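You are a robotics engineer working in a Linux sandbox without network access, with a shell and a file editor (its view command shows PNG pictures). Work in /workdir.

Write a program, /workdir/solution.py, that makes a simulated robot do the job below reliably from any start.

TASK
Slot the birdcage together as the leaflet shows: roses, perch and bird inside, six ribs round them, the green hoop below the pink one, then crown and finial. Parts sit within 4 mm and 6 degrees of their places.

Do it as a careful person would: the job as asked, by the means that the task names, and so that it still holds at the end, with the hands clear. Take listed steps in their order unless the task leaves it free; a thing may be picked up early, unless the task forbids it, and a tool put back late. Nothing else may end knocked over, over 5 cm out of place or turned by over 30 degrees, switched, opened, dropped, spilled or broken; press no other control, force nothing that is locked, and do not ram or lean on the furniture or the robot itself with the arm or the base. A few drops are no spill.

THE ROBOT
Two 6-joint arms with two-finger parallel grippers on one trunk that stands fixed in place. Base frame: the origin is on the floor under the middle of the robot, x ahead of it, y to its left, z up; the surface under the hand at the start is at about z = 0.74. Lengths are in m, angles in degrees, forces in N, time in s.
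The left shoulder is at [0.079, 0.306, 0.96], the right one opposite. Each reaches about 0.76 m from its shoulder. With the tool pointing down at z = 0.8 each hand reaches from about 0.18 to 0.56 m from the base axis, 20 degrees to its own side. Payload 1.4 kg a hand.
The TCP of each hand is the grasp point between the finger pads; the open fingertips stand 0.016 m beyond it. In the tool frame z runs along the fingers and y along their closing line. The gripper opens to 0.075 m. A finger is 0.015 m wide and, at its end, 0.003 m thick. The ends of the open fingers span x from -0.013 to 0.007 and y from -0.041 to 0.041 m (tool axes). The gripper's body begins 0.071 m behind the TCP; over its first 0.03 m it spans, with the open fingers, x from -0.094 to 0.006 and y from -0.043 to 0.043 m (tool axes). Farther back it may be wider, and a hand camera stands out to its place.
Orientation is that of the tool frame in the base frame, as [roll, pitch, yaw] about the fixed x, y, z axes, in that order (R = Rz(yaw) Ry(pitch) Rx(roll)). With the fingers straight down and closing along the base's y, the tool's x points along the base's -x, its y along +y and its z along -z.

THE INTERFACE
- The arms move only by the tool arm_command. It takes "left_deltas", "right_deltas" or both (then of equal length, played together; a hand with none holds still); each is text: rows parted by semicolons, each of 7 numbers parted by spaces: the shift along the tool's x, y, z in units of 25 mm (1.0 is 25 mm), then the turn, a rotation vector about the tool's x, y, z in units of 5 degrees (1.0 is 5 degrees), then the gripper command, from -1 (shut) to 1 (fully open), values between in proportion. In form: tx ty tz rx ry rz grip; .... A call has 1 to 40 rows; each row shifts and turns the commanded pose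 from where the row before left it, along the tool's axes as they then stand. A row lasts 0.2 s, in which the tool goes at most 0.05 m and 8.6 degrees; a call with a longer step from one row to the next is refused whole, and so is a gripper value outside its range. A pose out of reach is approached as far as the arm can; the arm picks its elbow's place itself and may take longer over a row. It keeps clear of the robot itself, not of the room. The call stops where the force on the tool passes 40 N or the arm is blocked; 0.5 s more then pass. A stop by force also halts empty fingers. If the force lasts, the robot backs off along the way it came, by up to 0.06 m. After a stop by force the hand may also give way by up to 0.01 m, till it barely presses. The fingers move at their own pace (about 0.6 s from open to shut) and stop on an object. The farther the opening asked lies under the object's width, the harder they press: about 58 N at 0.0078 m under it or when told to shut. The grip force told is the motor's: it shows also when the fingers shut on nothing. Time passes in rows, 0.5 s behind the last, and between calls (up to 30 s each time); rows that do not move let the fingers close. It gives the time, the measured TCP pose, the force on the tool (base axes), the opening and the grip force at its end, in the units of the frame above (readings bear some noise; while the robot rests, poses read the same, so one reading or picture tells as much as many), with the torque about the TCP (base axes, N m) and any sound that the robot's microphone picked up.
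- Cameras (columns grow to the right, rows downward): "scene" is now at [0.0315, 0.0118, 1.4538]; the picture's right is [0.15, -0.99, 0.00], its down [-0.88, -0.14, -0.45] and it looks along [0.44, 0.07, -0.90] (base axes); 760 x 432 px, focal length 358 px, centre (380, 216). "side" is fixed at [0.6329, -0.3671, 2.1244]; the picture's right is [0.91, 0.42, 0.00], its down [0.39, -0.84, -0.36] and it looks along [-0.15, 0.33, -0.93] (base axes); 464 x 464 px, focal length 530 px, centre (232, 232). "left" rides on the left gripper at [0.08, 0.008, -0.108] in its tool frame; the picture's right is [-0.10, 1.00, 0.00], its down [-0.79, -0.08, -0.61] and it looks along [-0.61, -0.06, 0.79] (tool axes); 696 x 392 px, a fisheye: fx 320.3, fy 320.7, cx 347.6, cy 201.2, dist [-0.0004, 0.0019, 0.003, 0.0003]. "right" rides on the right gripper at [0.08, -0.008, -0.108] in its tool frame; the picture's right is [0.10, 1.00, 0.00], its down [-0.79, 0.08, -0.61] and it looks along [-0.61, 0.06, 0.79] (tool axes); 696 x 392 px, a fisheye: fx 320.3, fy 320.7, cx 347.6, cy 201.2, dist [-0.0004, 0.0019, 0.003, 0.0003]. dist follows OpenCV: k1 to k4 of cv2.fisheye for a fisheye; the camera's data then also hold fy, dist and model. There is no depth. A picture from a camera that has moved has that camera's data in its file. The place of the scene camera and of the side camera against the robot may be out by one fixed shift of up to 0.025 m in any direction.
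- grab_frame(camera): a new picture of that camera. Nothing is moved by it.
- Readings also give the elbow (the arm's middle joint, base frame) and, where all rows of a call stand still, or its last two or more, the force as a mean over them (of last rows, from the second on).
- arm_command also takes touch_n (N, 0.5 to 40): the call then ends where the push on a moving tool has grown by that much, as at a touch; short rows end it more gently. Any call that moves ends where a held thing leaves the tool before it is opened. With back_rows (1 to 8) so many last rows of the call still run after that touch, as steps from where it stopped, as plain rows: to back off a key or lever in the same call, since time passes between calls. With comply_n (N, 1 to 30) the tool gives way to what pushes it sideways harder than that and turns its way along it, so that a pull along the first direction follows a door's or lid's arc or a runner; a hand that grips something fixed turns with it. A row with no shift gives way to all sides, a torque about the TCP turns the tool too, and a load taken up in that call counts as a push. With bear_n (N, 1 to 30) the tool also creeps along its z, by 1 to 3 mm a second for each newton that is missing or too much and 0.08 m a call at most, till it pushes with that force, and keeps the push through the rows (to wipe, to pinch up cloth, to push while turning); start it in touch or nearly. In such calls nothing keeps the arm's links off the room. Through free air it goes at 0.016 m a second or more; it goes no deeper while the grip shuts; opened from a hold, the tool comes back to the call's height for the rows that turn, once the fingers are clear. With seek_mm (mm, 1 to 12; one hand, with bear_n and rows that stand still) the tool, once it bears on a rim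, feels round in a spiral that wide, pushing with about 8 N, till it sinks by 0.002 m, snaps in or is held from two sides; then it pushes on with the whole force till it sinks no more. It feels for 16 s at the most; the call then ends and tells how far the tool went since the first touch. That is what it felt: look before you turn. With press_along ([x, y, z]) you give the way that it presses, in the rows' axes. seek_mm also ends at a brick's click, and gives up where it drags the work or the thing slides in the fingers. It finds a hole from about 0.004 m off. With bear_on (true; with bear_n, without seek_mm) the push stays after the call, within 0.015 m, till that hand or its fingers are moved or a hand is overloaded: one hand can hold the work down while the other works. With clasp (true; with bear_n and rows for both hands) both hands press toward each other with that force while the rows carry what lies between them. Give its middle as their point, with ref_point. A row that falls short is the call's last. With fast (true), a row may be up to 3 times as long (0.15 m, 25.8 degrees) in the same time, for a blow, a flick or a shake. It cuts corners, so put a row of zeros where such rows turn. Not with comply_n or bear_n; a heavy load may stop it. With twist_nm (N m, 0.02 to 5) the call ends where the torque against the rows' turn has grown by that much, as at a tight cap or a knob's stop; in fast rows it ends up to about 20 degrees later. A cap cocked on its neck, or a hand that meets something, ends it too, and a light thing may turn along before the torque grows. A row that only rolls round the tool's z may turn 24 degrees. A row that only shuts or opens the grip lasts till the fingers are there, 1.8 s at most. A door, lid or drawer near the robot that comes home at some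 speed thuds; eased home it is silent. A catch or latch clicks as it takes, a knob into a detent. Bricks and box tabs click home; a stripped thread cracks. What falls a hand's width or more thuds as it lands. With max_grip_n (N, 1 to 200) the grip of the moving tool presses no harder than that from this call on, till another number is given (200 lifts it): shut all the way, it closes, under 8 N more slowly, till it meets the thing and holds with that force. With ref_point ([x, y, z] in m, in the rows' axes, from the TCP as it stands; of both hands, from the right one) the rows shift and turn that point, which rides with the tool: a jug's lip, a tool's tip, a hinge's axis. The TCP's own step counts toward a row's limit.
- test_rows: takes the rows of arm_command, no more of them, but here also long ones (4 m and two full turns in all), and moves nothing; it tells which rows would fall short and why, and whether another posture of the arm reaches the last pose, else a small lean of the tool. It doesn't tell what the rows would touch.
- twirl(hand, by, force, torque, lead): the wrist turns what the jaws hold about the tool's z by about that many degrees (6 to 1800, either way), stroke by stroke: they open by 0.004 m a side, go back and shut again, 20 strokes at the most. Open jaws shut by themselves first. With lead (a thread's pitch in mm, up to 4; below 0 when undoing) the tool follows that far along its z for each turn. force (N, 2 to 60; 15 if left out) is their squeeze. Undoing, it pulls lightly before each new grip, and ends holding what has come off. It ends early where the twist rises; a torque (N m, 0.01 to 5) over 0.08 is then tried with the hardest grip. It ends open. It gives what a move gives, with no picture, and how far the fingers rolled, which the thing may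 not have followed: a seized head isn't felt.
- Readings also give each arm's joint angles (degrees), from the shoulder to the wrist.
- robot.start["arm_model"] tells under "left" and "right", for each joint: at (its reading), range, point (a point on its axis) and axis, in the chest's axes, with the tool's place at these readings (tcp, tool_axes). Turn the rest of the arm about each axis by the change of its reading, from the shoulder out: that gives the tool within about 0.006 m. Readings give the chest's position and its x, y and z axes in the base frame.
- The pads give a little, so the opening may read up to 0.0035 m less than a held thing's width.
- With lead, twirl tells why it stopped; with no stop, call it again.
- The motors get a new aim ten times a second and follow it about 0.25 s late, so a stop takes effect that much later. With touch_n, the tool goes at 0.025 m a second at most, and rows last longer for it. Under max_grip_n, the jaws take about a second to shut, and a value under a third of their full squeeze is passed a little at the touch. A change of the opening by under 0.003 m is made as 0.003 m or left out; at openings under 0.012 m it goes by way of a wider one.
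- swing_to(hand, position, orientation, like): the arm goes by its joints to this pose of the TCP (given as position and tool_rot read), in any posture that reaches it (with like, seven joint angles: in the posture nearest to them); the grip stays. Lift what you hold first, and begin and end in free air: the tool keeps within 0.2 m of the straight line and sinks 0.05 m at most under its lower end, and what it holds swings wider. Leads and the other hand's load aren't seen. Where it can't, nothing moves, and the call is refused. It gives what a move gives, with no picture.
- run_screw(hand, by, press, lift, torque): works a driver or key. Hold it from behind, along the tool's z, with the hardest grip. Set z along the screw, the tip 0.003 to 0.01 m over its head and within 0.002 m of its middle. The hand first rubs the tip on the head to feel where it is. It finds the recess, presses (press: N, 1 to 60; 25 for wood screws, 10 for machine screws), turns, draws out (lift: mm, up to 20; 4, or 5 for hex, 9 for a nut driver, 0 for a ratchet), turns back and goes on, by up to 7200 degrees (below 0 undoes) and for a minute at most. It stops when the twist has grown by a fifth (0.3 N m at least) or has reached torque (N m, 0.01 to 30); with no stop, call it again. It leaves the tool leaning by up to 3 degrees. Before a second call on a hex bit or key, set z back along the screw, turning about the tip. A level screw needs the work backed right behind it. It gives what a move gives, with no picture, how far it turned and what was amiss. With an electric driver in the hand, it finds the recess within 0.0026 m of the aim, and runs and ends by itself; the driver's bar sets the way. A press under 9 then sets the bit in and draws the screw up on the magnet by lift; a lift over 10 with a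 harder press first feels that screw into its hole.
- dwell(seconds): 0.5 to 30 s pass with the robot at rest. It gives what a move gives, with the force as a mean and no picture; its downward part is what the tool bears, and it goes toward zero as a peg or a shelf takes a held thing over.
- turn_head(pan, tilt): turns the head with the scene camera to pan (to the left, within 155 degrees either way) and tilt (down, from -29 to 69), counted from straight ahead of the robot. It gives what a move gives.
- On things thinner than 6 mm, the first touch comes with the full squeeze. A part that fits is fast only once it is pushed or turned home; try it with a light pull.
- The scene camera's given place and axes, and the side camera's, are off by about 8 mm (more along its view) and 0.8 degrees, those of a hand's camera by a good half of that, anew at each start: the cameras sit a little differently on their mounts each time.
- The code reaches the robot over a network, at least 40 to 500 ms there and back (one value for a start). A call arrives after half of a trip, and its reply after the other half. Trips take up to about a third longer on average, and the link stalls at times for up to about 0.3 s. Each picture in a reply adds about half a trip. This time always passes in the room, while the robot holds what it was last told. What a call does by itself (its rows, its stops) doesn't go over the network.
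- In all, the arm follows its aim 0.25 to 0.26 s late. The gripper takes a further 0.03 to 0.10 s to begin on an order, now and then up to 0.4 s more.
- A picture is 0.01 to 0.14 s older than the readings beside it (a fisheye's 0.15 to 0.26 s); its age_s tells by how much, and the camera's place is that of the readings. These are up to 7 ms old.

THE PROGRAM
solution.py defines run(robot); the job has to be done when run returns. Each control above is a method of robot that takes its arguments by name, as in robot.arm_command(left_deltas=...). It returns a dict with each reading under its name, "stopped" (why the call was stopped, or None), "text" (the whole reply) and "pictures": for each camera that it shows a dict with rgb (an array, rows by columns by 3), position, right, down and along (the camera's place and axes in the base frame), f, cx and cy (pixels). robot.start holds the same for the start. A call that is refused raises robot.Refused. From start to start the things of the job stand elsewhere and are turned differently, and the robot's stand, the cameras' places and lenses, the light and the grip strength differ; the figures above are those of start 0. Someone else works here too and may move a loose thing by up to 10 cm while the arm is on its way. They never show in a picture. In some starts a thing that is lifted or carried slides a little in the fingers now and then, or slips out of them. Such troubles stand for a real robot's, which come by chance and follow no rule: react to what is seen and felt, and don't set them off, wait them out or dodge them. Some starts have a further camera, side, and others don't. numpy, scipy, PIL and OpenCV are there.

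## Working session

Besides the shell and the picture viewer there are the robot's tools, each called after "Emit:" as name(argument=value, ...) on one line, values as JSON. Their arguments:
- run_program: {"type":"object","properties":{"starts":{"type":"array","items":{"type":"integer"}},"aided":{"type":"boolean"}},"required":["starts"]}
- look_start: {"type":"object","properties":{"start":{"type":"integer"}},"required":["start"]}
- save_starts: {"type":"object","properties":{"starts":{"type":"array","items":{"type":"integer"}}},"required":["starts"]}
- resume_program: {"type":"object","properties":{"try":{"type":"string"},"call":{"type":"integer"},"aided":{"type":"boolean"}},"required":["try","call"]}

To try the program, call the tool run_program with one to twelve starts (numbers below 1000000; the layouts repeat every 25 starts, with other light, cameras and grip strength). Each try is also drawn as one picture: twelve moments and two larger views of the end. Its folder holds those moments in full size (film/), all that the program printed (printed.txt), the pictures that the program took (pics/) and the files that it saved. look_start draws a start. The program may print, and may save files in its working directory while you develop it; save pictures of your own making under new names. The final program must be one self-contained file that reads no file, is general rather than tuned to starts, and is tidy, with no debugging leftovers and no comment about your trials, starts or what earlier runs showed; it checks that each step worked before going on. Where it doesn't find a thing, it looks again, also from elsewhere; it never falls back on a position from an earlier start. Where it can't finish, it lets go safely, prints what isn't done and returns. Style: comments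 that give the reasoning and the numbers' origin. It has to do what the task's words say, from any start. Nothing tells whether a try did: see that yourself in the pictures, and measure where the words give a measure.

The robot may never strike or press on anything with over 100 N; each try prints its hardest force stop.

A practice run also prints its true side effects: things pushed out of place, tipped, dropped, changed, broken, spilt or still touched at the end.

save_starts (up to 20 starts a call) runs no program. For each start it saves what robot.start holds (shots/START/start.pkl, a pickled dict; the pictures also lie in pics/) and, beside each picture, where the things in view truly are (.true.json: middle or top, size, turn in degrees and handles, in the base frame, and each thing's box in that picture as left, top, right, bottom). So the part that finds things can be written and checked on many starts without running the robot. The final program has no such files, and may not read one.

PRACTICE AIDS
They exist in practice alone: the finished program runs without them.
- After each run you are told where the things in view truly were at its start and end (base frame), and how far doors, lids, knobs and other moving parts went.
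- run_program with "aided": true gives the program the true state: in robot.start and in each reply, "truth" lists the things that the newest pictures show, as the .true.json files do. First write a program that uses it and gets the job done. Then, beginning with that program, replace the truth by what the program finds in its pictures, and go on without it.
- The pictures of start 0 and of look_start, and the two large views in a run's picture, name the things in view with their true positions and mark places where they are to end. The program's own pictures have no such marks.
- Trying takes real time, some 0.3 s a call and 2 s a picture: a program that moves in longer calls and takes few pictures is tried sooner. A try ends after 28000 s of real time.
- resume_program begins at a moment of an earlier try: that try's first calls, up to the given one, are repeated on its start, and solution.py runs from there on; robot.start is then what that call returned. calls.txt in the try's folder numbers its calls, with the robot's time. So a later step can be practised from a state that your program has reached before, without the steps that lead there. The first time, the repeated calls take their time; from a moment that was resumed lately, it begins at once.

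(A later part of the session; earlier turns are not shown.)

```bash
cd /workdir && sed -n 1,400p src/l_job.py
```

```text
# ----------------------------------------------------------------------------------------------
# The job
# ----------------------------------------------------------------------------------------------

TOUCH = 10              # N; the force that the motors tell wanders by about 4
PRESENT = 0.45          # the support of an outline that is there is 0.5 to 0.9, of one that isn't under 0.3


class Part:
    """T is where it is (None if that isn't known); place is the number of the place that it fills, if any."""

    def __init__(self, kind):
        self.kind, self.solid, self.T, self.place, self.views = kind, SOLIDS[kind], None, None, []
        self.amiss = False      # it was put in, has been shut in, and no longer looks right


class Hold:
    """A part in a hand. P is its pose in the tool, rest the turn in which it lay."""

    def __init__(self, hand, part, P, grasp, width):
        self.hand, self.part, self.P, self.width = hand, part, P, width
        self.grasp_width, self.rest = grasp.width, part.T[:3, :3]
        self.worth, self.plain = 1.0, True      # how well its outline fitted last time, and whether it could be made out
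        self.troubles = 0

    def stance(self):
        return Stance(0.0, self.hand, Grasp(inverse(self.P), max(self.grasp_width, round(self.width)), 0.0), None, None, None)


# Base frame. Parked, a hand is high and to its own side; from the lookouts the cameras cover the table between them.
PARKED = {hand: pose(tool_turn(0, 10), [290, side * 380, 1010]) for hand, side in zip(HANDS, (1, -1))}
LOOKOUTS = [(260, 180, 0, -12), (260, 400, 0, -12), (330, 60, -60, 0), (420, 330, -70, 10), (400, 250, 60, 0), (260, 20, 0, -8)]


PATIENCE = 3000         # s; three times what the job takes when all goes well


class Job:
    def __init__(self, robot):
        self.rig, self.hold = Rig(robot), None
        self.parts = [Part(kind) for kind, _ in PLACES]
        self.failed = []        # tool poses from which something didn't work
        self.last_pick = None   # the tool pose from which a part was last picked up
        self.audit_due = False

    # -- What stands where ---------------------------------------------------------------------

    def things(self, *but):
        if self.hold:
            self.hold.part.T = self.rig.tool(self.hold.hand) @ self.hold.P
        return self.rig.fixtures() + [(p.solid, p.T) for p in self.parts if p.T is not None and p not in but]

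    def wobbly(self):
        """The parts that stand on the tips of their pegs. A touch topples them, and then they may roll off the table."""
        return [p for p in self.parts if p.kind in PEG_DEPTH and p.T is not None and p.T[2, 2] > 0.99 and p.T[2, 3] < 10]

    def room(self, *but, other_arm=None):
        halos = [(p.solid, shifted(p.T, 3 * heading(a))) for p in self.wobbly() if p not in but for a in range(0, 360, 90)]
        return Room(self.rig.board, self.things(*but) + halos, other_arm)

    def cage(self):
        return [(FLOOR, self.rig.floor)] + [(part.solid, part.T) for part in self.placed()]

    def look(self, camera):
        return self.rig.look(camera, self.things(), self.cage())

    def filling(self, number):
        """The part that fills a place, or None."""
        return next((part for part in self.parts if number is not None and part.place == number), None)

    def target(self, number):
        """A place, set by the part that bears it where that one has play in its own seat."""
        kind, T = PLACES[number]
        bearer = self.filling(BEARER.get(kind))
        place = self.rig.floor @ T
        return pose(place[:3, :3], carry(bearer.T, (T - PLACES[bearer.place][1])[:3, 3])) if bearer else place

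    def seated(self, number, T):
        kind, place = PLACES[number][0], self.target(number)
        apart, turned = difference(kind, place, T)
        if kind not in PEGGED:
            return apart < 3.5 and turned < 5
        # A peg that is all the way down is in its hole, which holds it upright; only the bird can still face amiss.
        askew = abs(step_between(place, T)[5]) if kind == "bird" else 0
        return abs(T[2, 3] - place[2, 3]) < 2.8 and apart < 6 and turned < 12 and askew < 4.5

    def vacant(self, kind, T):
        return all(part.T is None or difference(kind, part.T, T)[0] > 15 for part in self.parts if part.kind == kind)

    def placed(self):
        return sorted((part for part in self.parts if part.place is not None), key=lambda part: part.place)

    def in_cage(self, part):
        return np.hypot(*(part.T - self.rig.floor)[:2, 3]) < SLOT_RADIUS + 10 and part.T[2, 2] > 0.9

    def follow_cage(self, views):
        """The floor lies loose, and a few newtons slide it. Moves it, with all that is in, to where close views show it."""
        rig, things = self.rig, self.things()
        views = [view for view in views if view.located and np.linalg.norm((view.T - rig.floor)[:3, 3]) < 450]
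        outlines = [(view, marks_outline(FLOOR_MARKS, rig.floor, view, things)) for view in views]
        # The parts have play in their seats, so it takes a good sight of the floor itself to tell a small move.
        least = 1.2 if sum(len(marks[0]) for _, marks in outlines) > 120 else 4.0
        outlines += [(view, landmark_outline(solid, T, view, things)) for view in views for solid, T in self.cage()]
        for mm, degrees, enough in ((2.5, 1.5, LOCATED), (12, 6, PRESENT)):
            spread = spread_at(spread_of([mm, mm, 0.01], [0.01, 0.01, degrees]), -rig.floor[:3, 3])
            fit = fit_move(outlines, np.eye(4), spread, 5, 500)
            if fit.support > enough and fit.count > 100:
                move = nudged(np.eye(4), step_between(np.eye(4), fit.T) * [1, 1, 0, 0, 0, 1])
                slots = carry(rig.floor, heading(SLOT_ANGLES) * SLOT_RADIUS)
                if np.linalg.norm(carry(move, slots) - slots, axis=1).max() > least:
                    rig.floor = move @ rig.floor
                    for part in self.placed():
                        part.T = move @ part.T
                return

    # -- Getting about -------------------------------------------------------------------------

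    def go(self, hand, goal, opening=None, roundabout=True):
        """Takes a hand to goal if there is a way past everything as it stands. Returns whether there is."""
        rig, carried = self.rig, [self.hold.part] if self.hold and self.hold.hand == hand else []
        room = self.room(*carried, other_arm=rig.balls(OTHER[hand]))
        load = (self.hold.part.solid, self.hold.P) if carried else None
        if room.clearance(hand, goal[None], opening or rig.opening(hand), load)[0] < -2:
            return False
        if opening and room.clearance(hand, goal[None], rig.opening(hand))[0] < 3 and opening < rig.opening(hand) - 3:
            rig.set_jaws(hand, opening)
        way = find_way(room, hand, rig.tool(hand), goal, rig.opening(hand), load, roundabout)
        if way is None:
            return False
        # The arm cuts corners by up to half a row's length, so it slows down where there is little room.
        gaps = minimum_filter1d(room.clearance(hand, way, rig.opening(hand), load), 3)
        stopped = rig.follow(hand, way, pace=np.clip(1.8 * gaps, 14, 40), opening=opening)
        if stopped:
            raise Trouble("the %s hand was stopped on its way: %s" % (hand, stopped))
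        return True

    def park(self, hand):
        """Returns whether the hand is out of the way."""
        goal = inverse(self.rig.board) @ PARKED[hand]
        return np.abs(step_between(self.rig.tool(hand), goal)).max() < 15 or self.go(hand, goal)

    def travel(self, hand, goal, opening=None):
        """Like go, but rather than be gone round, the other hand makes way if it is empty."""
        if not self.go(hand, goal, opening, roundabout=False):
            if not self.hold or self.hold.hand == hand:
                self.park(OTHER[hand])
            if not self.go(hand, goal, opening):
                raise Trouble("there is no clear way for the %s hand" % hand)

    def make_room(self, hand, poses):
        """Parks the other hand if it stands near any of these poses of this one."""
        gaps = gaps_to_arm(*arm_balls(hand, self.rig.board, np.array(poses), WIDEST), self.rig.balls(OTHER[hand]))
        if gaps.min() < 25 and not self.park(OTHER[hand]):
            raise Trouble("the %s hand can't get out of the way" % OTHER[hand])

    def watch(self, hand, points, but=(), holder_poses=()):
        """Brings an empty hand to where it sees these points. Returns whether it got there."""
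        rig, other = self.rig, OTHER[hand]
        poses = np.array([rig.tool(other), *holder_poses])
        centres, radii = arm_balls(other, rig.board, poses, rig.opening(other) + SPARE)
        room = self.room(other_arm=(centres.reshape(-1, 3), np.tile(radii, len(poses))))
        screens = self.things(*but) + [(gripper_solid(round(rig.opening(other))), poses[min(1, len(poses) - 1)]),
                                       (BEAM, inverse(rig.board))]
        across = points.mean(0) - carry(poses[1], MOUNT[other][:3, 3]) if len(holder_poses) else None
        balls = centres[0, radii > 20], radii[radii > 20]
        goals = vantages(room, hand, rig.tool(hand), points, screens, balls, across, self.failed)[:3]
        for goal, roundabout in [*((goal, False) for goal in goals), *((goal, True) for goal in goals)]:
            with self.remembering(goal):
                if np.abs(step_between(rig.tool(hand), goal)).max() < 12 or self.go(hand, goal, None, roundabout):
                    return True
        return False

    def close_views(self, parts):
        """Pictures of these parts from both hands, as far as each can get a sight of them."""
        points = np.vstack([carry(part.T, part.solid.skin(5.0)) for part in parts])
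        return [self.look(hand) for hand in HANDS if self.watch(hand, points[::len(points) // 300 + 1], parts)]

    # -- Finding -------------------------------------------------------------------------------

    def lost(self, kind=None):
        return [p for p in self.parts if p.T is None and kind in (None, p.kind)]

    def loose(self, kind):
        return [p for p in self.parts if p.kind == kind and p.place is None and p.T is not None]

    def spot(self, views):
        """Looks for all lost parts in these views: first where they are laid out or belong, then anywhere."""
        views = [view for view in views if view.located]
        self.follow_cage(views)
        open_places = [(kind, self.target(number)) for number, (kind, _) in enumerate(PLACES) if not self.filling(number)]
        for kind, T in [*(("rib", T) for T in IN_RACK), *ON_RAILS.items(), *open_places[:1]]:
            if self.lost(kind) and self.vacant(kind, T):
                fit = fit_solid(SOLIDS[kind], T, spread_of([1, 1, 0.3], [0.7, 0.7, 1]), views, self.things(), tries=300)
                if fit.count > 40 and fit.support > PRESENT:
                    self.lost(kind)[0].T = fit.T
        # Big parts come first, so that they aren't taken for small ones of their colour.
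        for kind in ("green hoop", "pink hoop", "crown", "bird", "rose", "perch", "rib", "finial"):
            lost = self.lost(kind)
            for part, sighting in zip(lost, sightings(views, kind, self.things(), len(lost)) if lost else ()):
                part.views = sorted(views, key=lambda view: np.linalg.norm((view.T - sighting.T)[:3, 3]))
                part.T = at_rest(kind, sighting.T, part.views[0].T[:3, 3])

    def search(self, kind=None, earlier=()):
        """Looks from one place after another till all parts, or one of this kind, are found. Returns whether they are."""
        def lookouts():
            for hand in 2 * HANDS:      # one may stand in the other's way at first
                self.park(hand)
            yield [self.look(camera) for camera in (*HANDS, "scene")] + list(earlier)
            for x, y, towards, tilt in LOOKOUTS:
                views = []
                for hand, side in zip(HANDS, (1, -1)):
                    with contextlib.suppress(Trouble):
                        goal = pose(tool_turn(side * towards, tilt), [x, side * y, 965])
                        self.travel(hand, inverse(self.rig.board) @ goal, WIDEST)
                        views.append(self.look(hand))
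                yield views

        missing = len(self.lost(kind))
        for views in lookouts():
            self.spot(views)
            if len(self.lost(kind)) < (missing if kind else 1):
                return True
        return False

    def sight(self, part, views):
        """Finds the part anew in close pictures, near where it was thought to be. Returns whether it is there."""
        kind, solid, known = part.kind, part.solid, self.things(part)
        middle, large = carry(part.T, solid.middle), solid.radius > 50
        earlier = [] if large else seen_by(part.views, middle)[:1]        # a second view tells the depth
        found = fit_solid(solid, part.T, about_middle(solid, part.T, [2, 2, 0.7], 2), views + earlier, known)
        if found.support < (PRESENT if large else 0.8):
            showing = seen_by(views, middle)
            tries = [sight_at(showing + more, kind, showing[0].pixels(middle), known, [part.T])
                     for more in ([earlier, []] if earlier else [[]]) if showing]
            found = next((s for s in tries if s.score > max(CONVINCING - 0.05, tries[-1].score - 0.06)), None)
        if found is None or not views:
            part.T = None
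            self.spot(views)
            return False
        part.T, part.views = at_rest(kind, found.T, views[0].T[:3, 3]), views
        return True

    # -- Holding -------------------------------------------------------------------------------

    def check_grip(self):
        if self.rig.opening(self.hold.hand) < self.hold.width / 2:
            raise Trouble("the %s has left the fingers" % self.hold.part.kind)

    def underside(self):
        return carry(self.rig.tool(self.hold.hand) @ self.hold.P, self.hold.part.solid.all_corners)[:, 2].min()

    def measure(self, *watchers):
        """Finds the held part's pose in the hand, from the hand's own camera and any watchers'. Returns the views."""
        rig, hold, part = self.rig, self.hold, self.hold.part
        self.check_grip()
        own, *others = taken = [self.look(hand) for hand in (hold.hand, *watchers)]
        others, screens = [view for view in others if view.located], taken[-1].screens
        if others and not own.located:
            # The hand's own camera has no mat in view, so the part, as the watcher sees it, tells where the hand is.
            spread = rig.doubt(hold.hand, part.T[:3, 3]) + spread_of(1.5, 1)
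            seen = fit_solid(part.solid, part.T, spread, others, self.things(part))
            if seen.support > PRESENT:
                noise = spread_at(seen.covariance, seen.T[:3, :3] @ inverse(hold.P)[:3, 3]) + spread_of(1, 0.7)
                rig.correct(hold.hand, own, seen.T @ inverse(hold.P), noise)
                screens = own.screens
            else:
                others = []
        for view in taken:
            view.screens = screens
        self.fit_held(own.tool, [own, *others])
        return taken

    def fit_held(self, tool, views):
        """Between flat pads a part can slide along them and pivot about their closing line, but hardly do more."""
        hold, part, known = self.hold, self.hold.part, self.things(self.hold.part)
        if part.kind == "rib":
            # Its sides lie flat on the pads; fit after fit from one place would heap up a slant that isn't there.
            closing = max([*hold.P[:3, :2].T, *-hold.P[:3, :2].T], key=Y.dot)
            hold.P = nudged(hold.P, np.r_[0, 0, 0, turn_of(swing(closing, Y)) / 2], Z * 7)

        def fit(pivot, mm, degrees, depth=1.0):
            T, pads = tool @ nudged(hold.P, np.r_[0, 0, 0, 0, pivot, 0], Z * 7), carry(tool, Z * 7)
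            sight = unit(pads - views[0].T[:3, 3])
            squash = block_diag(np.eye(3) - (1 - depth) * np.outer(sight, sight), np.eye(3))
            spread = squash @ spread_of(mm, degrees, tool[:3, :3]) @ squash
            # Without a swell, a shape that is 0.2 mm too thin would be taken to be 3 mm nearer.
            return fit_solid(part.solid, T, spread_at(spread, T[:3, 3] - pads), views, known, swell=0.6)

        def worth(f):
            return (f.support + f.weakest) / 2      # a view along the pads can't see a pivot, and mustn't outvote one that does

        def merit(f):
            return worth(f) - 0.07 - 0.004 * min(difference(part.kind, f.T, tool @ hold.P)[1], 25)

        loose = 0.5 if part.solid.radius > 50 else 1.0
        # One camera alone tells the distance so badly that a small part would creep along its sight from fit to fit.
        best = fit(0, [1.2, 0.7, 1.2], np.array([2, 3, 2]) * loose, 0.2 if len(views) == 1 else 1.0)
        if worth(best) < np.clip(hold.worth - 0.08, 0.55, 0.7):
            wider = [fit(pivot, [4, 1, 4], np.array([5, 9, 5]) * loose) for pivot in (0, -20 * loose, 20 * loose)]
            if max(f.support for f in [best, *wider]) < PRESENT:
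                wider += [fit(pivot, [5, 1, 5], [6, 9, 6]) for pivot in (-90, -65, -40, -20, 20, 40, 65, 90)]
            best = max(wider, key=merit) if max(map(merit, wider)) > worth(best) else best
        if best.support > 0.3 and best.count > 30:
            hold.P, hold.worth = inverse(tool) @ best.T, worth(best)
        part.T, hold.plain = tool @ hold.P, best.support > 0.3 or best.count < 60

    def check_sight(self):
        if not self.hold.plain:
            raise Trouble("it can't be made out how the %s lies in the fingers" % self.hold.part.kind)

    def close_on(self, part, stance):
        """From the stand-off, goes in along the fingers and shuts them. Returns the new hold."""
        rig, hand, tool = self.rig, stance.hand, stance.tool
        rig.settle(hand, stand_off(stance), 2.0)
        if rig.move(hand, tool, pace=5, touch_n=TOUCH) and np.linalg.norm(step_between(rig.tool(hand), tool)[:3]) > 3:
            rig.shift(hand, 25 * stance.away)
            raise Trouble("the %s hand met something on its way in to the %s" % (hand, part.kind))
        rig.settle(hand, tool, 1.5, tries=2)
        if carry(part.T, part.solid.all_corners)[:, 2].max() < 8:
            # A rib that lies flat is only 4 mm high, so the fingertips go right down onto the mat.
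            rig.shift(hand, -Z * (rig.tool(hand)[2, 3] - tool[2, 3] + 2.5), pace=3, pressing=True)
        # Jaws that shut fast or hard on a small round thing can shoot it across the room; under 8 N they shut slowly.
        for force in [200] if part.solid.radius > 50 else [7, 25 if part.kind == "bird" else 200]:
            rig.set_jaws(hand, 0, force)
            width = rig.opening(hand)
            if not 0.65 * stance.grasp.width - 0.9 < width < stance.grasp.width + 6:        # the pads give a little
                rig.set_jaws(hand, stance.opening)
                rig.shift(hand, STAND_OFF * stance.away)
                raise Trouble("the fingers shut to %.0f mm on the %s" % (width, part.kind))
        # Shutting draws the part and the hand together along the closing line.
        P = inverse(rig.tool(hand)) @ part.T
        off = (P @ inverse(inverse(tool) @ part.T))[1, 3]
        return Hold(hand, part, shifted(P, -Y * off), stance.grasp, width)

    def pick(self, part, stance):
        """Returns without the part if it turns out to lie otherwise than was planned for."""
        rig, hand, planned = self.rig, stance.hand, part.T
        self.make_room(hand, [stance.tool, stand_off(stance)])
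        self.travel(hand, stand_off(stance), stance.opening)
        views, skin = [self.look(hand)], carry(planned, part.solid.skin(5.0))
        if unhidden(views[0], skin, views[0].screens).mean() < (0.15 if part.solid.radius > 50 else 0.6):
            views[:0] = [self.look(OTHER[hand])] if self.watch(OTHER[hand], skin, [part], [rig.tool(hand), stance.tool]) else []
        if not self.sight(part, views):
            raise Trouble("the %s is no longer where it was" % part.kind)
        apart, turned = difference(part.kind, planned, part.T)
        if apart > 7 or turned > 12:
            return
        # The hand follows the part's shift and its turn about the vertical; a fitted lean is too unsure to follow.
        twin = min(twins(part.kind), key=lambda t: np.linalg.norm(step_between(planned, part.T @ t)[3:]))
        part.T, pads = part.T @ twin, carry(stance.tool, Z * 7)
        step = np.r_[carry(part.T @ inverse(planned), pads) - pads, 0, 0, step_between(planned, part.T)[5]]
        tool = nudged(stance.tool, step, pads)
        tools = moved([tool] * 4, np.outer(range(4), Z))
        gaps = self.room(part).clearance(hand, tools, stance.opening)
        if gaps.max() < 0.5:
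            raise Trouble("the fingers have no room at the %s" % part.kind)
        tool = tools[np.argmax(gaps > min(2.0, gaps.max() - 0.3))]
        self.hold, part.place, part.views = self.close_on(part, stance._replace(tool=tool)), None, []
        if rig.shift(hand, Z * max(PICK_LIFT, FREE[part.kind] if self.in_cage(part) else 0), pace=8):
            raise Trouble("the %s could not be lifted" % part.kind)
        self.measure()

    def let_go(self, stance):
        hand, self.hold.part.T = self.hold.hand, self.rig.tool(self.hold.hand) @ self.hold.P
        self.rig.set_jaws(hand, stance.opening)
        self.hold = None
        if self.rig.shift(hand, STAND_OFF * stance.away, pace=10):
            raise Trouble("the %s hand was stopped as it backed off" % hand)

    def hand_over(self, meeting):
        rig, hold, taker = self.rig, self.hold, meeting.taker
        part, grasp_pose = hold.part, inverse(meeting.giver_tool @ hold.P) @ taker.tool
        self.make_room(hold.hand, [meeting.giver_tool])
        self.travel(hold.hand, meeting.giver_tool)
        self.travel(taker.hand, stand_off(taker), taker.opening)
        planned = hold.P
        view = self.measure(taker.hand)[1]
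        self.check_sight()
        if np.linalg.norm(carry(hold.P @ grasp_pose, Z * 7) - carry(planned @ grasp_pose, Z * 7)) > 6:
            return
        # What counts is where the part is as the taker sees it, whatever is amiss with either arm's place.
        fit = fit_solid(part.solid, part.T, about_middle(part.solid, part.T, 2.5, 1), [view], self.things(part))
        part.T = fit.T if fit.support > PRESENT else part.T
        new_hold = self.close_on(part, taker._replace(tool=part.T @ grasp_pose))
        new_hold.rest = hold.rest
        rig.set_jaws(hold.hand, min(hold.width + SPARE, WIDEST))
        self.hold = new_hold
        if rig.shift(hold.hand, -STAND_OFF * rig.tool(hold.hand)[:3, 2], pace=10):
            raise Trouble("the %s hand was stopped as it backed off" % hold.hand)
        self.measure(hold.hand)
        self.park(hold.hand)

    def set_down(self, stance):
        hand, part = stance.hand, self.hold.part
        self.make_room(hand, [stance.tool, stand_off(stance)])
        self.travel(hand, shifted(stance.tool, Z * 15))
        self.measure()
        self.rig.shift(hand, -Z * (self.underside() + 0.5), pace=3, touch_n=TOUCH, pressing=True)
        if self.underside() > 10:
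            raise Trouble("the %s doesn't come down onto the mat" % part.kind)
```

```bash
cd /workdir && sed -n 400,766p src/l_job.py
```

```text
            raise Trouble("the %s doesn't come down onto the mat" % part.kind)
        self.let_go(stance)
        self.sight(part, [self.look(hand)])

    # -- Putting in ----------------------------------------------------------------------------

    def push(self, height):
        """Lowers the held part from this height over its place, step by step; if it sticks, lifts it back.

        The arm strays by a millimetre as it sets off, and a peg sticks on a rim from that far off. So the hand goes
        6 mm in, which is 3 N on a peg that has stuck, and stirs. Whenever it stays too high it stirs once more, wider
        and further back, since a stuck peg skates the way that the fingers point."""
        rig, hand, kind = self.rig, self.hold.hand, self.hold.part.kind
        top, back = rig.reading(hand)[2, 3], -2 * rig.tool(hand)[:3, 2] * [1, 1, 0]
        circle, first = heading(np.arange(0, 361, 45)), height - ENTRY[kind] + 6

        def sunk():
            return top - rig.reading(hand)[2, 3]

        # A hoop that catches on a rib tilts in the fingers unfelt, so it is looked at before it goes far.
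        last = height + 2.5 if kind in PEGGED else min(height + 2.5, first + 7)
        depths = np.linspace(first, last, int((last - first) / 8) + 2)
        for step, depth in zip(np.diff(depths, prepend=0), depths):
            stir = [*(2.5 * circle - Z * step), -Z * step] if depth == first else []
            rig.shift(hand, -Z * step, *stir, pace=2.5, pressing=True)
            if sunk() < min(depth, height) - 3:
                rig.shift(hand, *(back + (4.5 if depth == first else 2.5) * circle), 0 * Z, pace=2.5, pressing=True)
                if sunk() < min(depth, height) - 3.5:
                    return rig.withdraw(hand, Z * sunk())

    def insert(self, number, stance):
        """Lowers the held part into its place, measuring before and after each push, and lets go once it is home."""
        rig, hold, hand = self.rig, self.hold, stance.hand
        part, kind, place = hold.part, hold.part.kind, stance.tool @ inverse(stance.grasp.G)
        entry, bearer, twin = ENTRY[kind], self.filling(BEARER.get(kind)), inverse(self.target(number)) @ place
        tip = -Z * entry * (kind in PEGGED)
        poses = [shifted(stance.tool, Z * (entry + 2)), stance.tool, stand_off(stance), shifted(stance.tool, Z * FREE[kind])]
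        self.make_room(hand, poses)
        self.travel(hand, poses[-1])
        near_tip = part.solid.skin(5.0)[part.solid.skin(5.0)[:, 2] < 12]
        watched = self.watch(OTHER[hand], carry(shifted(place, Z * (entry + 2)), near_tip), [part], poses)
        watchers = [OTHER[hand]] * watched

        def tool_for(height, aside=np.zeros(3)):
            R = (place @ inverse(hold.P))[:3, :3]
            if kind in ROUND:
                R = swing((rig.tool(hand) @ hold.P)[:3, 2], Z) @ rig.tool(hand)[:3, :3]
            return pose(R, place[:3, 3] + Z * height + aside - R @ hold.P[:3, 3])

        def give_up(why):
            self.failed += [rig.tool(watcher) for watcher in watchers]      # it may be in the way, or see badly from there
            if rig.blocked:
                with contextlib.suppress(Trouble):
                    self.park(OTHER[hand])
            rig.withdraw(hand, Z * (max(FREE[kind] - height, 0) + 2 * rig.force(hand)))     # the arm gives 2 mm a newton
            raise Trouble("the %s %s" % (kind, why))

        pushes = corrections = presses = centrings = 0
        rig.blocked = False
        for _ in range(20):
            views = self.measure(*watchers)
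            self.follow_cage(views)
            if bearer:
                fit = self.refit(bearer, views, [1, 1, 0.3], 1)
                bearer.T = fit.T if fit.support > PRESENT else bearer.T
            place = self.target(number) @ twin
            height, off = part.T[2, 3] - place[2, 3], (carry(part.T, tip) - place[:3, 3]) * [1, 1, 0]
            lean, aside = difference(kind, place, part.T)[1], heading(140.0 * pushes) * 1.2 * (pushes >= 2)
            is_in = height < entry - 3 and np.linalg.norm(off) < (6 if height < 2.5 else 4)
            if not hold.plain:
                give_up("can't be made out in the fingers")
            elif is_in and height < 1.3 + 1.2 * min(presses, 2):
                # The ribs have play in their slots, so what rests on them is drawn to the middle before it is let go.
                drift = (part.T - rig.floor)[:3, 3] * [1, 1, 0]
                if kind in ("rose", "perch", "bird", "rib") or centrings == 2 or np.linalg.norm(drift) < 1.4:
                    break
                centrings += 1
                rig.shift(hand, -1.2 * drift, pace=2, pressing=True)
            elif rig.blocked:
                give_up("is out of reach as it is held")
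            elif pushes + presses >= 6 or lean > 15:
                give_up("doesn't go into its place")
            elif rig.force(hand) > 2 * TOUCH or corrections >= 2 and height > entry + 6:
                give_up("meets something over its place")
            elif is_in:
                presses += 1
                rig.move(hand, tool_for(-2.5), pace=3, touch_n=2 * TOUCH, pressing=True)
            elif height < entry + 0.5:
                # It may be in touch, and would drag the cage along if it went sideways now.
                rig.withdraw(hand, Z * (entry + 3 - height))
            elif not self.has_room(np.array([tool_for(0), tool_for(entry + 2.5)])):
                give_up("has turned too far in the fingers")
            elif height < entry + 5.5 and lean < 4 and np.linalg.norm(off - aside) < 1.0 + 0.3 * corrections:
                pushes, corrections = pushes + 1, 0
                self.push(height)
            else:
                corrections += 1
                goal = tool_for(entry + 2.5, aside)
                if rig.move(hand, goal, pace=5 if height < entry + 20 else 10, touch_n=1.5 * TOUCH) is None:
                    rig.settle(hand, goal, 0.6, carry(hold.P, tip), 2)
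        else:
            give_up("doesn't come to stand over its place")
        self.let_go(stance)
        views = [self.look(camera) for camera in (hand, *watchers)]
        if difference(kind, place, self.target(number))[1] < 5:
            self.verify(part, number, views)
        else:
            part.T = self.refit(part, views, 2, 2).T        # a stopover, from which it is taken again next

    def has_room(self, tools):
        hand = self.hold.hand
        return (joints_for(hand, self.rig.board @ tools)[1].min() > 0
                and self.room(self.hold.part).clearance(hand, tools, self.hold.width + 4).min() > -1)

    def refit(self, part, views, mm, degrees):
        views, known = [view for view in views if view.located], self.things(part)
        fit = fit_solid(part.solid, part.T, spread_of(mm, degrees), views, known)
        if "hoop" in part.kind and fit.support < 0.85:
            # Its ring fits however it is turned; only with the tabs in the right place do these find their edges too.
            turned = [fit_solid(part.solid, fit.T @ pose(turn(Z * yaw)), spread_of(0.5, [0.5, 0.5, 5]), views, known, rounds=3, tries=100)
                      for yaw in range(12, 180, 12)]
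            best = max(turned, key=lambda f: f.support * f.count)
            if best.support * best.count > 1.05 * fit.support * fit.count:
                return best
        return fit

    def verify(self, part, number, views):
        fit = self.refit(part, views, 2, 2)
        if fit.support < 0.3:
            part.T = None
            raise Trouble("the %s is not to be seen in its place" % part.kind)
        part.T = fit.T
        if not self.seated(number, part.T):
            raise Trouble("the %s sits %.0f mm and %.0f degrees off its place"
                          % (part.kind, *difference(part.kind, self.target(number), part.T)))
        part.place = number
        self.audit_due |= number in (4, len(PLACES) - 1)      # before the ribs shut the inside in, and at the end

    def audit(self):
        """Looks over all that is in. What has been knocked out counts as loose again, unless it can't be got at."""
        placed, self.audit_due = self.placed(), False
        if placed:
            views = self.close_views(placed)
            self.follow_cage(views)
            for part in placed:
                fit = self.refit(part, views, 1.5, [2, 2, 8 if part.kind == "bird" else 2])
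                if fit.count > 60:
                    part.amiss = fit.support < 0.3 or not self.seated(part.place, fit.T)
                    part.T = fit.T if fit.support > PRESENT else part.T
                    if part.amiss and not self.filling(SHUT_IN_BY.get(part.kind)):
                        print("The %s is out of its place again." % part.kind)
                        part.T, part.place, part.amiss = part.T if fit.support > 0.3 else None, None, False

    # -- Deciding what to do next --------------------------------------------------------------

    def grudge(self, stance):
        return 2 * sum(near_any(np.array(self.failed).reshape(-1, 4, 4), stance.tool, 20, 20))

    def picks(self, part):
        """The stances for picking a part up. Those that failed before, and those blinded by the beam, come later."""
        room, middle, beam = self.room(part), carry(part.T, part.solid.middle), [(BEAM, inverse(self.rig.board))]

        def cost(stance):
            blind = not in_sight(carry(stand_off(stance), MOUNT[stance.hand][:3, 3]), middle[None], beam, ((), ()))[0]
            return stance.cost + 2 * blind + self.grudge(stance)

        # Where room is short, a narrow margin has to do, or a hold 2 mm higher up.
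        found = next(filter(None, (either_hand(room, part.kind, shifted(part.T, Z * up), PICK_LIFT, GRASPS[part.kind], margin)
                                   for up, margin in ((0, 0.7), (0, 0.3), (2, 0.3), (2, 0.0)))), [])
        return sorted((s._replace(cost=cost(s)) for s in found), key=lambda s: s.cost)

    def placings(self, number, room, grasps, margins=(1.0, 0.4), stopovers=()):
        """The stances for filling a place, or else one of the stopovers, best first."""
        kind, place = PLACES[number][0], self.target(number)
        poses, extras = map(np.array, zip(*[(place @ twin, 0.0) for twin in twins(kind)], *stopovers))
        found = next(filter(None, (either_hand(room, kind, place, FREE[kind], grasps, margin, inverse(place) @ poses)
                                   for margin in margins)), [])
        which = [np.abs(poses - s.tool @ inverse(s.grasp.G)).sum((1, 2)).argmin() for s in found]
        eyes = moved(np.reshape([s.tool @ MOUNT[s.hand] for s in found], (-1, 4, 4)), Z * ENTRY[kind])
        extras = extras[which] + blindness(eyes, poses[which, :3, 3])
        # A firm hold counts most here, and a camera below the fingers sees a peg best.
        return sorted((s._replace(cost=s.cost + 0.4 * s.grasp.cost ** 2 + max(s.tool[2, 0] + 0.6, 0) + self.grudge(s) + extra)
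                       for s, extra in zip(found, extras)), key=lambda s: s.cost)

    def stopovers(self, number, room, placings):
        """Where a part may be put in first and then be taken better: poses, each with the cost of the rest of the way.

        The bird may stand facing elsewhere. A rib may stand in another slot: no wrist can turn it from the rack to a far one."""
        kind = PLACES[number][0]
        if kind == "bird":
            return [(self.target(number) @ pose(turn(Z * yaw)), 4.5 + abs(yaw) / 90) for yaw in range(-165, 181, 15) if yaw]
        slots = [self.target(n) for n in range(number + 1, len(PLACES)) if kind == PLACES[n][0] == "rib"]
        slots = [T for T in slots if self.vacant(kind, T)]
        grasps = list({id(s.grasp): s.grasp for s in placings}.values())[:24]
        return [(T, onward[0]) for T in slots
                for onward in [direct_pick(either_hand(room, kind, T, FREE[kind], grasps), placings)] if onward]

    def in_the_way(self, part):
        """A wobbly part that this one would touch as it is lifted, or None."""
        swept = cKDTree(np.vstack([carry(part.T, part.solid.skin()) + Z * up for up in range(0, PICK_LIFT, 5)]))
        return next((other for other in self.wobbly() if part not in self.wobbly()
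                     and swept.query(carry(other.T, other.solid.skin()))[0].min() < 5), None)

    def plan_pick(self, number):
        """Which loose part to take for a place, and from which stance."""
        kind = PLACES[number][0]
        loose = sorted(self.loose(kind), key=lambda p: np.hypot(*p.T[:2, 3]))
        for other in filter(None, map(self.in_the_way, loose)):
            for stance in self.picks(other)[:1]:
                return other, stance
        room = self.room(*filter(self.in_cage, loose))
        placings = self.placings(number, room, GRASPS[kind])
        # A rib that isn't in the rack may be in the way, so it comes first. In the rack only the two end ones are free.
        free = [p for p in loose if not in_box(p.T[:3, 3], RACK)] or loose[::max(len(loose) - 1, 1)]
        choice = [(part, picks) for part in free for picks in [self.picks(part)] if picks]
        if not choice:
            self.sight(free[0], self.close_views(free[:1]))         # it may lie otherwise than it seemed to
            raise Trouble("neither hand can get at the %s" % kind)
        plans = [(99, choice[-1][1][0], choice[-1][0])]

        def consider(part, way, extra):
            plans.extend([(way[0] + extra, way[1], part)] if way else [])
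            plans.sort(key=lambda plan: plan[0])

        for part, picks in choice:
            consider(part, direct_pick(picks, placings), 0)
        stopovers = self.stopovers(number, room, placings) if plans[0][0] > 7 else []
        for part, picks in choice if stopovers else ():
            grasps = [s.grasp for s in best_of_each(picks).values()][:60]
            consider(part, direct_pick(picks, self.placings(number, room, grasps, stopovers=stopovers)), 1)
        if plans[0][0] > 9:
            (part, picks), room = choice[-1], self.room(choice[-1][0])
            if kind in ROUND:
                consider(part, find_relay(room, kind, picks, placings, [part.T[:3, :3]]), 2)
            if kind not in ("rose", "finial"):      # these are too small for two hands
                consider(part, find_meeting(room, kind, picks, placings, self.failed), 2)
        _, stance, part = plans[0]
        return part, stance

    @contextlib.contextmanager
    def remembering(self, tool):
        """Trouble in here counts against this pose of the tool in later plans."""
        try:
            yield
        except Trouble:
            self.failed.append(tool)
            raise

    def fetch(self, number):
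        for part in self.loose(PLACES[number][0]):
            if self.seated(number, part.T):
                # It has dropped into its place by itself.
                return self.verify(part, number, self.close_views([part]))
        part, stance = self.plan_pick(number)
        self.last_pick = stance.tool
        with self.remembering(stance.tool):
            self.pick(part, stance)

    def pass_on(self, number):
        """Takes the held part one step on: into its place if this hold serves there, else towards a hold that does."""
        hold, kind = self.hold, self.hold.part.kind
        if hold.troubles:
            self.measure()
        if hold.troubles >= 4:
            return self.put_down()
        room, held, relay, meeting = self.room(hold.part), hold.stance(), None, None
        due = kind == PLACES[number][0]                                 # if not, it was only in the way, and is set aside
        number = number if due else first_place(kind)

        def ways_in(stopovers=()):
            return [s for s in self.placings(number, room, [held.grasp], [0.4], stopovers) if due and s.hand == hold.hand]

        ready = ways_in()
        if not ready or ready[0].cost > 6.5:
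            placings = self.placings(number, room, GRASPS[kind])
            ready = ways_in(self.stopovers(number, room, placings))
        if not ready or ready[0].cost > (9 if kind == "rib" else 6.5):
            relay = find_relay(room, kind, [held], placings, [hold.rest], 0.4) if kind in ROUND else None
            meeting = None if relay else find_meeting(room, kind, [held], placings, self.failed)
            if not (ready or relay or meeting):
                meeting = find_meeting(room, kind, [held], go_betweens(kind, held, placings), self.failed)
        if relay and not (ready and ready[0].cost < relay.cost):
            self.failed.append(self.last_pick)
            self.set_down(relay.stance)
        elif meeting and not (ready and ready[0].cost < meeting.cost):
            with self.remembering(meeting.giver_tool):
                self.hand_over(meeting)
        elif ready:
            with self.remembering(ready[0].tool):
                self.insert(number, ready[0])
        else:
            self.put_down()

    def put_down(self):
        hold, kind, room = self.hold, self.hold.part.kind, self.room(self.hold.part)
        self.failed.append(self.last_pick)
        # A rib is hard to get up off the mat, so it goes back into the rack if it can.
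        slots = [T for T in IN_RACK if kind == "rib" and hold.troubles < 7 and self.vacant(kind, T)]
        returns = [s for T in slots for s in stances(room, hold.hand, kind, T, FREE[kind], [hold.stance().grasp], 0.4)]
        if returns:
            stance = min(returns, key=lambda s: s.cost + self.grudge(s))
            with self.remembering(stance.tool):
                return self.insert(first_place(kind), stance)
        stance = find_put_down(room, hold.hand, kind, hold.P, min(hold.width + SPARE, WIDEST))
        if stance is None:
            raise Trouble("there is nowhere to put the %s down" % kind)
        self.set_down(stance)

    def regain(self):
        """After trouble: finds out whether the part is still in the hand."""
        self.audit_due = True
        if self.hold:
            self.hold.troubles += 1
            try:
                self.check_grip()
            except Trouble:
                hand, self.hold.part.T, self.hold = self.hold.hand, None, None
                self.rig.set_jaws(hand, 20)

    def assemble(self):
        """Works at the first empty place, one step at a time, till all are filled or one can't be."""
        steps, vain_searches = collections.Counter(), collections.Counter()
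        while self.rig.reply["clock"] < PATIENCE:
            number = next((n for n in range(len(PLACES)) if not self.filling(n)), None)
            kind = None if number is None else PLACES[number][0]
            steps[number] += 1
            try:
                if steps[number] > 30:
                    return
                elif self.hold:
                    self.pass_on(number)
                elif kind and self.lost(kind) and vain_searches[kind] < (1 if self.loose(kind) else 3):
                    vain_searches[kind] += not self.search(kind)
                elif self.audit_due:
                    self.audit()
                elif self.loose(kind):
                    self.fetch(number)
                else:
                    return
            except (Trouble, self.rig.robot.Refused, np.linalg.LinAlgError) as trouble:
                print("Trying again, as", trouble)
                self.regain()

    def finish(self):
        """Leaves both hands empty and clear of the work."""
        with contextlib.suppress(Trouble):
            if self.hold:
                self.put_down()
        if self.hold:
            # There is no planned spot for it, so it is lowered till it touches and left there.
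            hand = self.hold.hand
            self.rig.shift(hand, -Z * self.hold.part.T[2, 3], pace=5, touch_n=TOUCH / 2, pressing=True)
            with contextlib.suppress(Trouble):
                self.let_go(Stance(0, hand, None, None, min(self.hold.width + SPARE, WIDEST), -self.rig.tool(hand)[:3, 2]))
        for hand in 2 * HANDS:
            with contextlib.suppress(Trouble):
                self.park(hand)


def run(robot):
    job = Job(robot)
    with contextlib.suppress(Trouble):
        job.search(earlier=job.rig.first_views)
    job.assemble()
    job.finish()
    missing = [kind for number, (kind, _) in enumerate(PLACES) if not job.filling(number) or job.filling(number).amiss]
    print("Not in place: " + ", ".join(missing) if missing else "The birdcage is together.")
```

```bash
cd /workdir && cat src/a_geom.py src/d_arm.py
```

```text
import collections
import contextlib
import copy
import functools
import itertools

import cv2
import numpy as np
from scipy.linalg import block_diag
from scipy.ndimage import minimum_filter1d
from scipy.spatial import ConvexHull, cKDTree
from scipy.spatial.distance import cdist
from scipy.spatial.transform import Rotation

# ----------------------------------------------------------------------------------------------
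# Poses. Lengths are in mm and angles in degrees throughout; a pose is a 4 x 4 matrix.
# ----------------------------------------------------------------------------------------------

X, Y, Z = np.eye(3)


def unit(v):
    v = np.asarray(v, float)
    return v / (np.linalg.norm(v, axis=-1, keepdims=True) + 1e-12)


def turn(vector):
    """Rotation matrix of a rotation vector in degrees."""
    return cv2.Rodrigues(np.radians(np.asarray(vector, float)))[0]


def turn_of(R):
    return np.degrees(Rotation.from_matrix(R).as_rotvec())


def pose(R=None, p=(0, 0, 0)):
    T = np.eye(4)
    if R is not None:
        T[:3, :3] = R
    T[:3, 3] = p
    return T


def inverse(T):
    return pose(T[:3, :3].T, -T[:3, :3].T @ T[:3, 3])


def carry(T, points):
    return np.asarray(points, float) @ T[:3, :3].T + T[:3, 3]


def shifted(T, by):
    return pose(T[:3, :3], T[:3, 3] + by)


def nudged(T, step, about=None):
    """T turned by step[3:] about a point (its own origin by default) and shifted by step[:3]."""
    about = T[:3, 3] if about is None else about
    R = turn(step[3:])
    return pose(R @ T[:3, :3], R @ (T[:3, 3] - about) + about + step[:3])


def step_between(A, B):
    """The step that nudges A into B."""
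    return np.r_[B[:3, 3] - A[:3, 3], turn_of(B[:3, :3] @ A[:3, :3].T)]


def spread_of(mm, degrees, R=np.eye(3)):
    """The covariance of a step, from its spreads along and about the axes of R."""
    both = np.kron(np.eye(2), R)
    return both @ np.diag(np.r_[np.broadcast_to(mm, 3), np.broadcast_to(degrees, 3)] ** 2.0) @ both.T


def spread_at(covariance, offset):
    """The same uncertainty, told for steps about a point that lies offset away."""
    lever = np.eye(6)
    lever[:3, 3:] = np.radians(np.cross(np.eye(3), offset)).T
    return lever @ covariance @ lever.T


def spread_turned(covariance, R):
    both = np.kron(np.eye(2), R)
    return both @ covariance @ both.T


def angle_between(a, b):
    return np.degrees(np.arccos(np.clip(np.sum(unit(a) * unit(b), -1), -1, 1)))


def swing(a, b):
    """The smallest rotation that takes direction a to direction b."""
    axis = np.cross(a, b)
    if np.linalg.norm(axis) < 1e-9:
        axis = np.cross(a, [0.3, 0.5, 0.8])
    return turn(unit(axis) * angle_between(a, b))


def heading(degrees):
    a = np.radians(degrees)
    return np.stack([np.cos(a), np.sin(a), np.zeros_like(a)], -1)


# ----------------------------------------------------------------------------------------------
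# The arms. Link lengths are those of robot.start["arm_model"]; poses here are in the base frame.
# Joints: azimuth, shoulder, elbow, wrist pitch, wrist yaw, roll.
# ----------------------------------------------------------------------------------------------

HANDS = ("left", "right")
OTHER = {"left": "right", "right": "left"}
SHOULDER = {"left": np.array([60.0, 300, 960]), "right": np.array([60.0, -300, 960])}
SHOULDER_OUT, UPPER_ARM, WRIST_LINK = 20, 264, 74
FOREARM, FOREARM_BEND = np.hypot(245, 60), np.arctan2(60, 245)
WRIST_TO_TCP = np.array([44, 0, 166.3])
JOINT_LOW = np.array([-140, -88, 14, -88, -88, -118.0])   # an elbow under 14 degrees is past stretched
JOINT_HIGH = np.array([140, 118, 175, 88, 88, 118.0])
# The true angles less their readings, up to 10 degrees, as learnt from pictures. The robot's limits go by the readings.
MISREAD = {hand: np.zeros(6) for hand in HANDS}


def about(axis, radians):
    """Rotation matrices about one coordinate axis, for an array of angles."""
    c, s = np.cos(radians), np.sin(radians)
    i, j = (axis + 1) % 3, (axis + 2) % 3
    R = np.zeros(np.shape(radians) + (3, 3))
    R[..., axis, axis], R[..., i, i], R[..., j, j], R[..., j, i], R[..., i, j] = 1, c, c, s, -s
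    return R


def joints_for(hand, T):
    """Joint angles for an array of tool poses, and how many degrees each stays clear of the limits."""
    R, wrist = T[..., :3, :3], T[..., :3, 3] - T[..., :3, :3] @ WRIST_TO_TCP - SHOULDER[hand]
    azimuth = np.arctan2(wrist[..., 1], wrist[..., 0])
    R = about(2, -azimuth) @ R
    yaw, pitch = np.arcsin(np.clip(R[..., 1, 2], -1, 1)), np.arctan2(-R[..., 2, 2], R[..., 0, 2])
    out = np.hypot(wrist[..., 0], wrist[..., 1]) - SHOULDER_OUT - WRIST_LINK * np.cos(pitch)
    up = wrist[..., 2] + WRIST_LINK * np.sin(pitch)
    span = np.hypot(out, up)
    inner = np.arccos(np.clip((UPPER_ARM ** 2 + FOREARM ** 2 - span ** 2) / (2 * UPPER_ARM * FOREARM), -1, 1))
    shoulder = np.arctan2(out, up) - np.arctan2(FOREARM * np.sin(inner), UPPER_ARM - FOREARM * np.cos(inner))
    elbow = np.pi - inner + FOREARM_BEND
    rest = about(1, -np.pi / 2) @ about(2, -yaw) @ about(1, -pitch) @ R
    q = np.degrees(np.stack([azimuth, shoulder, elbow, pitch - shoulder - elbow + np.pi / 2, yaw,
                             np.arctan2(rest[..., 1, 0], rest[..., 0, 0])], -1))
    room = np.minimum(q - JOINT_LOW - np.maximum(MISREAD[hand], 0), JOINT_HIGH + np.minimum(MISREAD[hand], 0) - q)
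    room[..., 2] -= 15 * (q[..., 2] < 60)                 # near full stretch a few mm cost many degrees
    return q, room.min(-1)


def chain(hand, joints):
    """For an array of postures: a point on each joint's axis, the axes, and the tool's pose."""
    q = np.moveaxis(np.radians(joints), -1, 0)
    slope, pitch = q[1] + q[2] - np.pi / 2 - FOREARM_BEND, q[1] + q[2] + q[3] - np.pi / 2
    plane = about(2, q[0])
    falls = np.stack([0 * slope, 0 * slope, q[1] - np.pi / 2, slope, pitch, pitch], -1)
    links = about(1, falls)[..., 0] * np.array([0, SHOULDER_OUT, UPPER_ARM, FOREARM, WRIST_LINK, 0])[:, None]
    points = SHOULDER[hand] + np.cumsum(links, -2) @ np.swapaxes(plane, -1, -2)
    wrist = plane @ about(1, pitch)
    T = np.zeros(np.shape(pitch) + (4, 4))
    T[..., :3, :3] = wrist @ about(2, q[4]) @ about(1, np.pi / 2) @ about(2, q[5])
    T[..., :3, 3], T[..., 3, 3] = points[..., 5, :] + T[..., :3, :3] @ WRIST_TO_TCP, 1
    axes = np.stack([plane[..., 2], plane[..., 1], plane[..., 1], plane[..., 1], wrist[..., 2], T[..., :3, 2]], -2)
    return points, axes, T


def tool_turn(towards, tilt, roll=0.0):
    """The tool leaning from straight down towards a heading, its camera behind and below when roll is 0."""
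    return turn(Z * towards) @ turn(-Y * tilt) @ turn(Y * 180) @ turn(Z * roll)


class ArmError:
    """Learns, from located pictures, how far the true tool pose lies from the one that the motors tell.

    A Gaussian process in the base frame: joint offsets, sag under gravity and a shift of the whole board explain
    most of it; a part that is smooth in the posture and a part that fades with travel take the rest."""

    def __init__(self, hand, read):
        self.hand, self.sights, self.solved = hand, [], None
        self.last_joints, self.travel, self.play = joints_for(hand, read)[0], 0.0, 0.0

    def _after(self, joints):
        """The degrees travelled in all, and the side to which the azimuth's gear play (0.3 degrees) is taken up."""
        change = joints - self.last_joints
        return self.travel + np.abs(change).max(), np.clip(self.play + change[0] / 0.15, -1, 1)

    def moved_to(self, read):
        joints = joints_for(self.hand, read)[0]
        (self.travel, self.play), self.last_joints = self._after(joints), joints

    def _terms(self, read):
        joints = joints_for(self.hand, read)[0]
        points, axes, T = chain(self.hand, joints)
        J = np.c_[np.radians(np.cross(axes, T[:3, 3] - points)), axes].T
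        masses = np.array([points[2], points[3], carry(T, [-44, 0, -100])])
        carried = np.array([[0, 0, 0], [1.5, 1, 1], [0, 1, 1], [0, 0, 1], [0, 0, 1], [0, 0, 0.3]])
        load = (np.einsum("jmk,jk->jm", np.cross(masses - points[:, None], -Z), axes) * carried).sum(1)
        whole = np.eye(6)
        whole[:3, 3:] = np.radians(np.cross(np.eye(3), T[:3, 3] - SHOULDER[self.hand])).T
        travel, play = self._after(joints)
        linear = np.c_[2.0 * J, J * load / [1, 1000, 500, 150, 150, 40], whole * [10, 10, 4, 0.7, 0.7, 1],
                       np.kron(np.eye(2), T[:3, :3]) * [0.7, 0.7, 0.7, 0.3, 0.3, 0.3], 0.1 * play * J[:, 0]]
        return joints, travel, linear, np.c_[J * [0.5, 0.5, 0.7, 1, 1, 1], np.diag([2.5, 2.5, 2.5, 0.2, 0.2, 0.2])]

    @staticmethod
    def _kernel(a, b):
        apart = np.sum(((a[0][:, None] - b[0]) / 35) ** 2, -1)
        near = 0.2 ** 2 * np.exp(-0.5 * apart) + 0.15 ** 2 * np.exp(-np.abs(a[1][:, None] - b[1]) / 60)
        return (np.concatenate(a[2]) @ np.concatenate(b[2]).T
                + np.kron(near, np.ones((6, 6))) * (np.concatenate(a[3]) @ np.concatenate(b[3]).T))

    def learn(self, read, true, covariance):
        self.sights = self.sights[-39:] + [(*self._terms(read), step_between(read, true), covariance)]
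        known = [np.array(column) for column in zip(*self.sights)]
        gain = np.linalg.inv(self._kernel(known, known) + block_diag(*known[5]))
        self.solved = known, gain, gain @ known[4].ravel()

    def mean_shift(self):
        return np.mean([sight[4][:3] for sight in self.sights] or [np.zeros(3)], 0)

    def true_pose(self, read):
        """The likeliest true pose for a reading, and its covariance."""
        here = [np.array([term]) for term in self._terms(read)]
        if self.solved is None:
            return read, self._kernel(here, here)
        known, gain, weights = self.solved
        link = self._kernel(here, known)
        return nudged(read, link @ weights), self._kernel(here, here) - link @ gain @ link.T

    def reading_for(self, true):
        read = true
        for _ in range(3):
            read = nudged(read, step_between(self.true_pose(read)[0], true))
        return read
```

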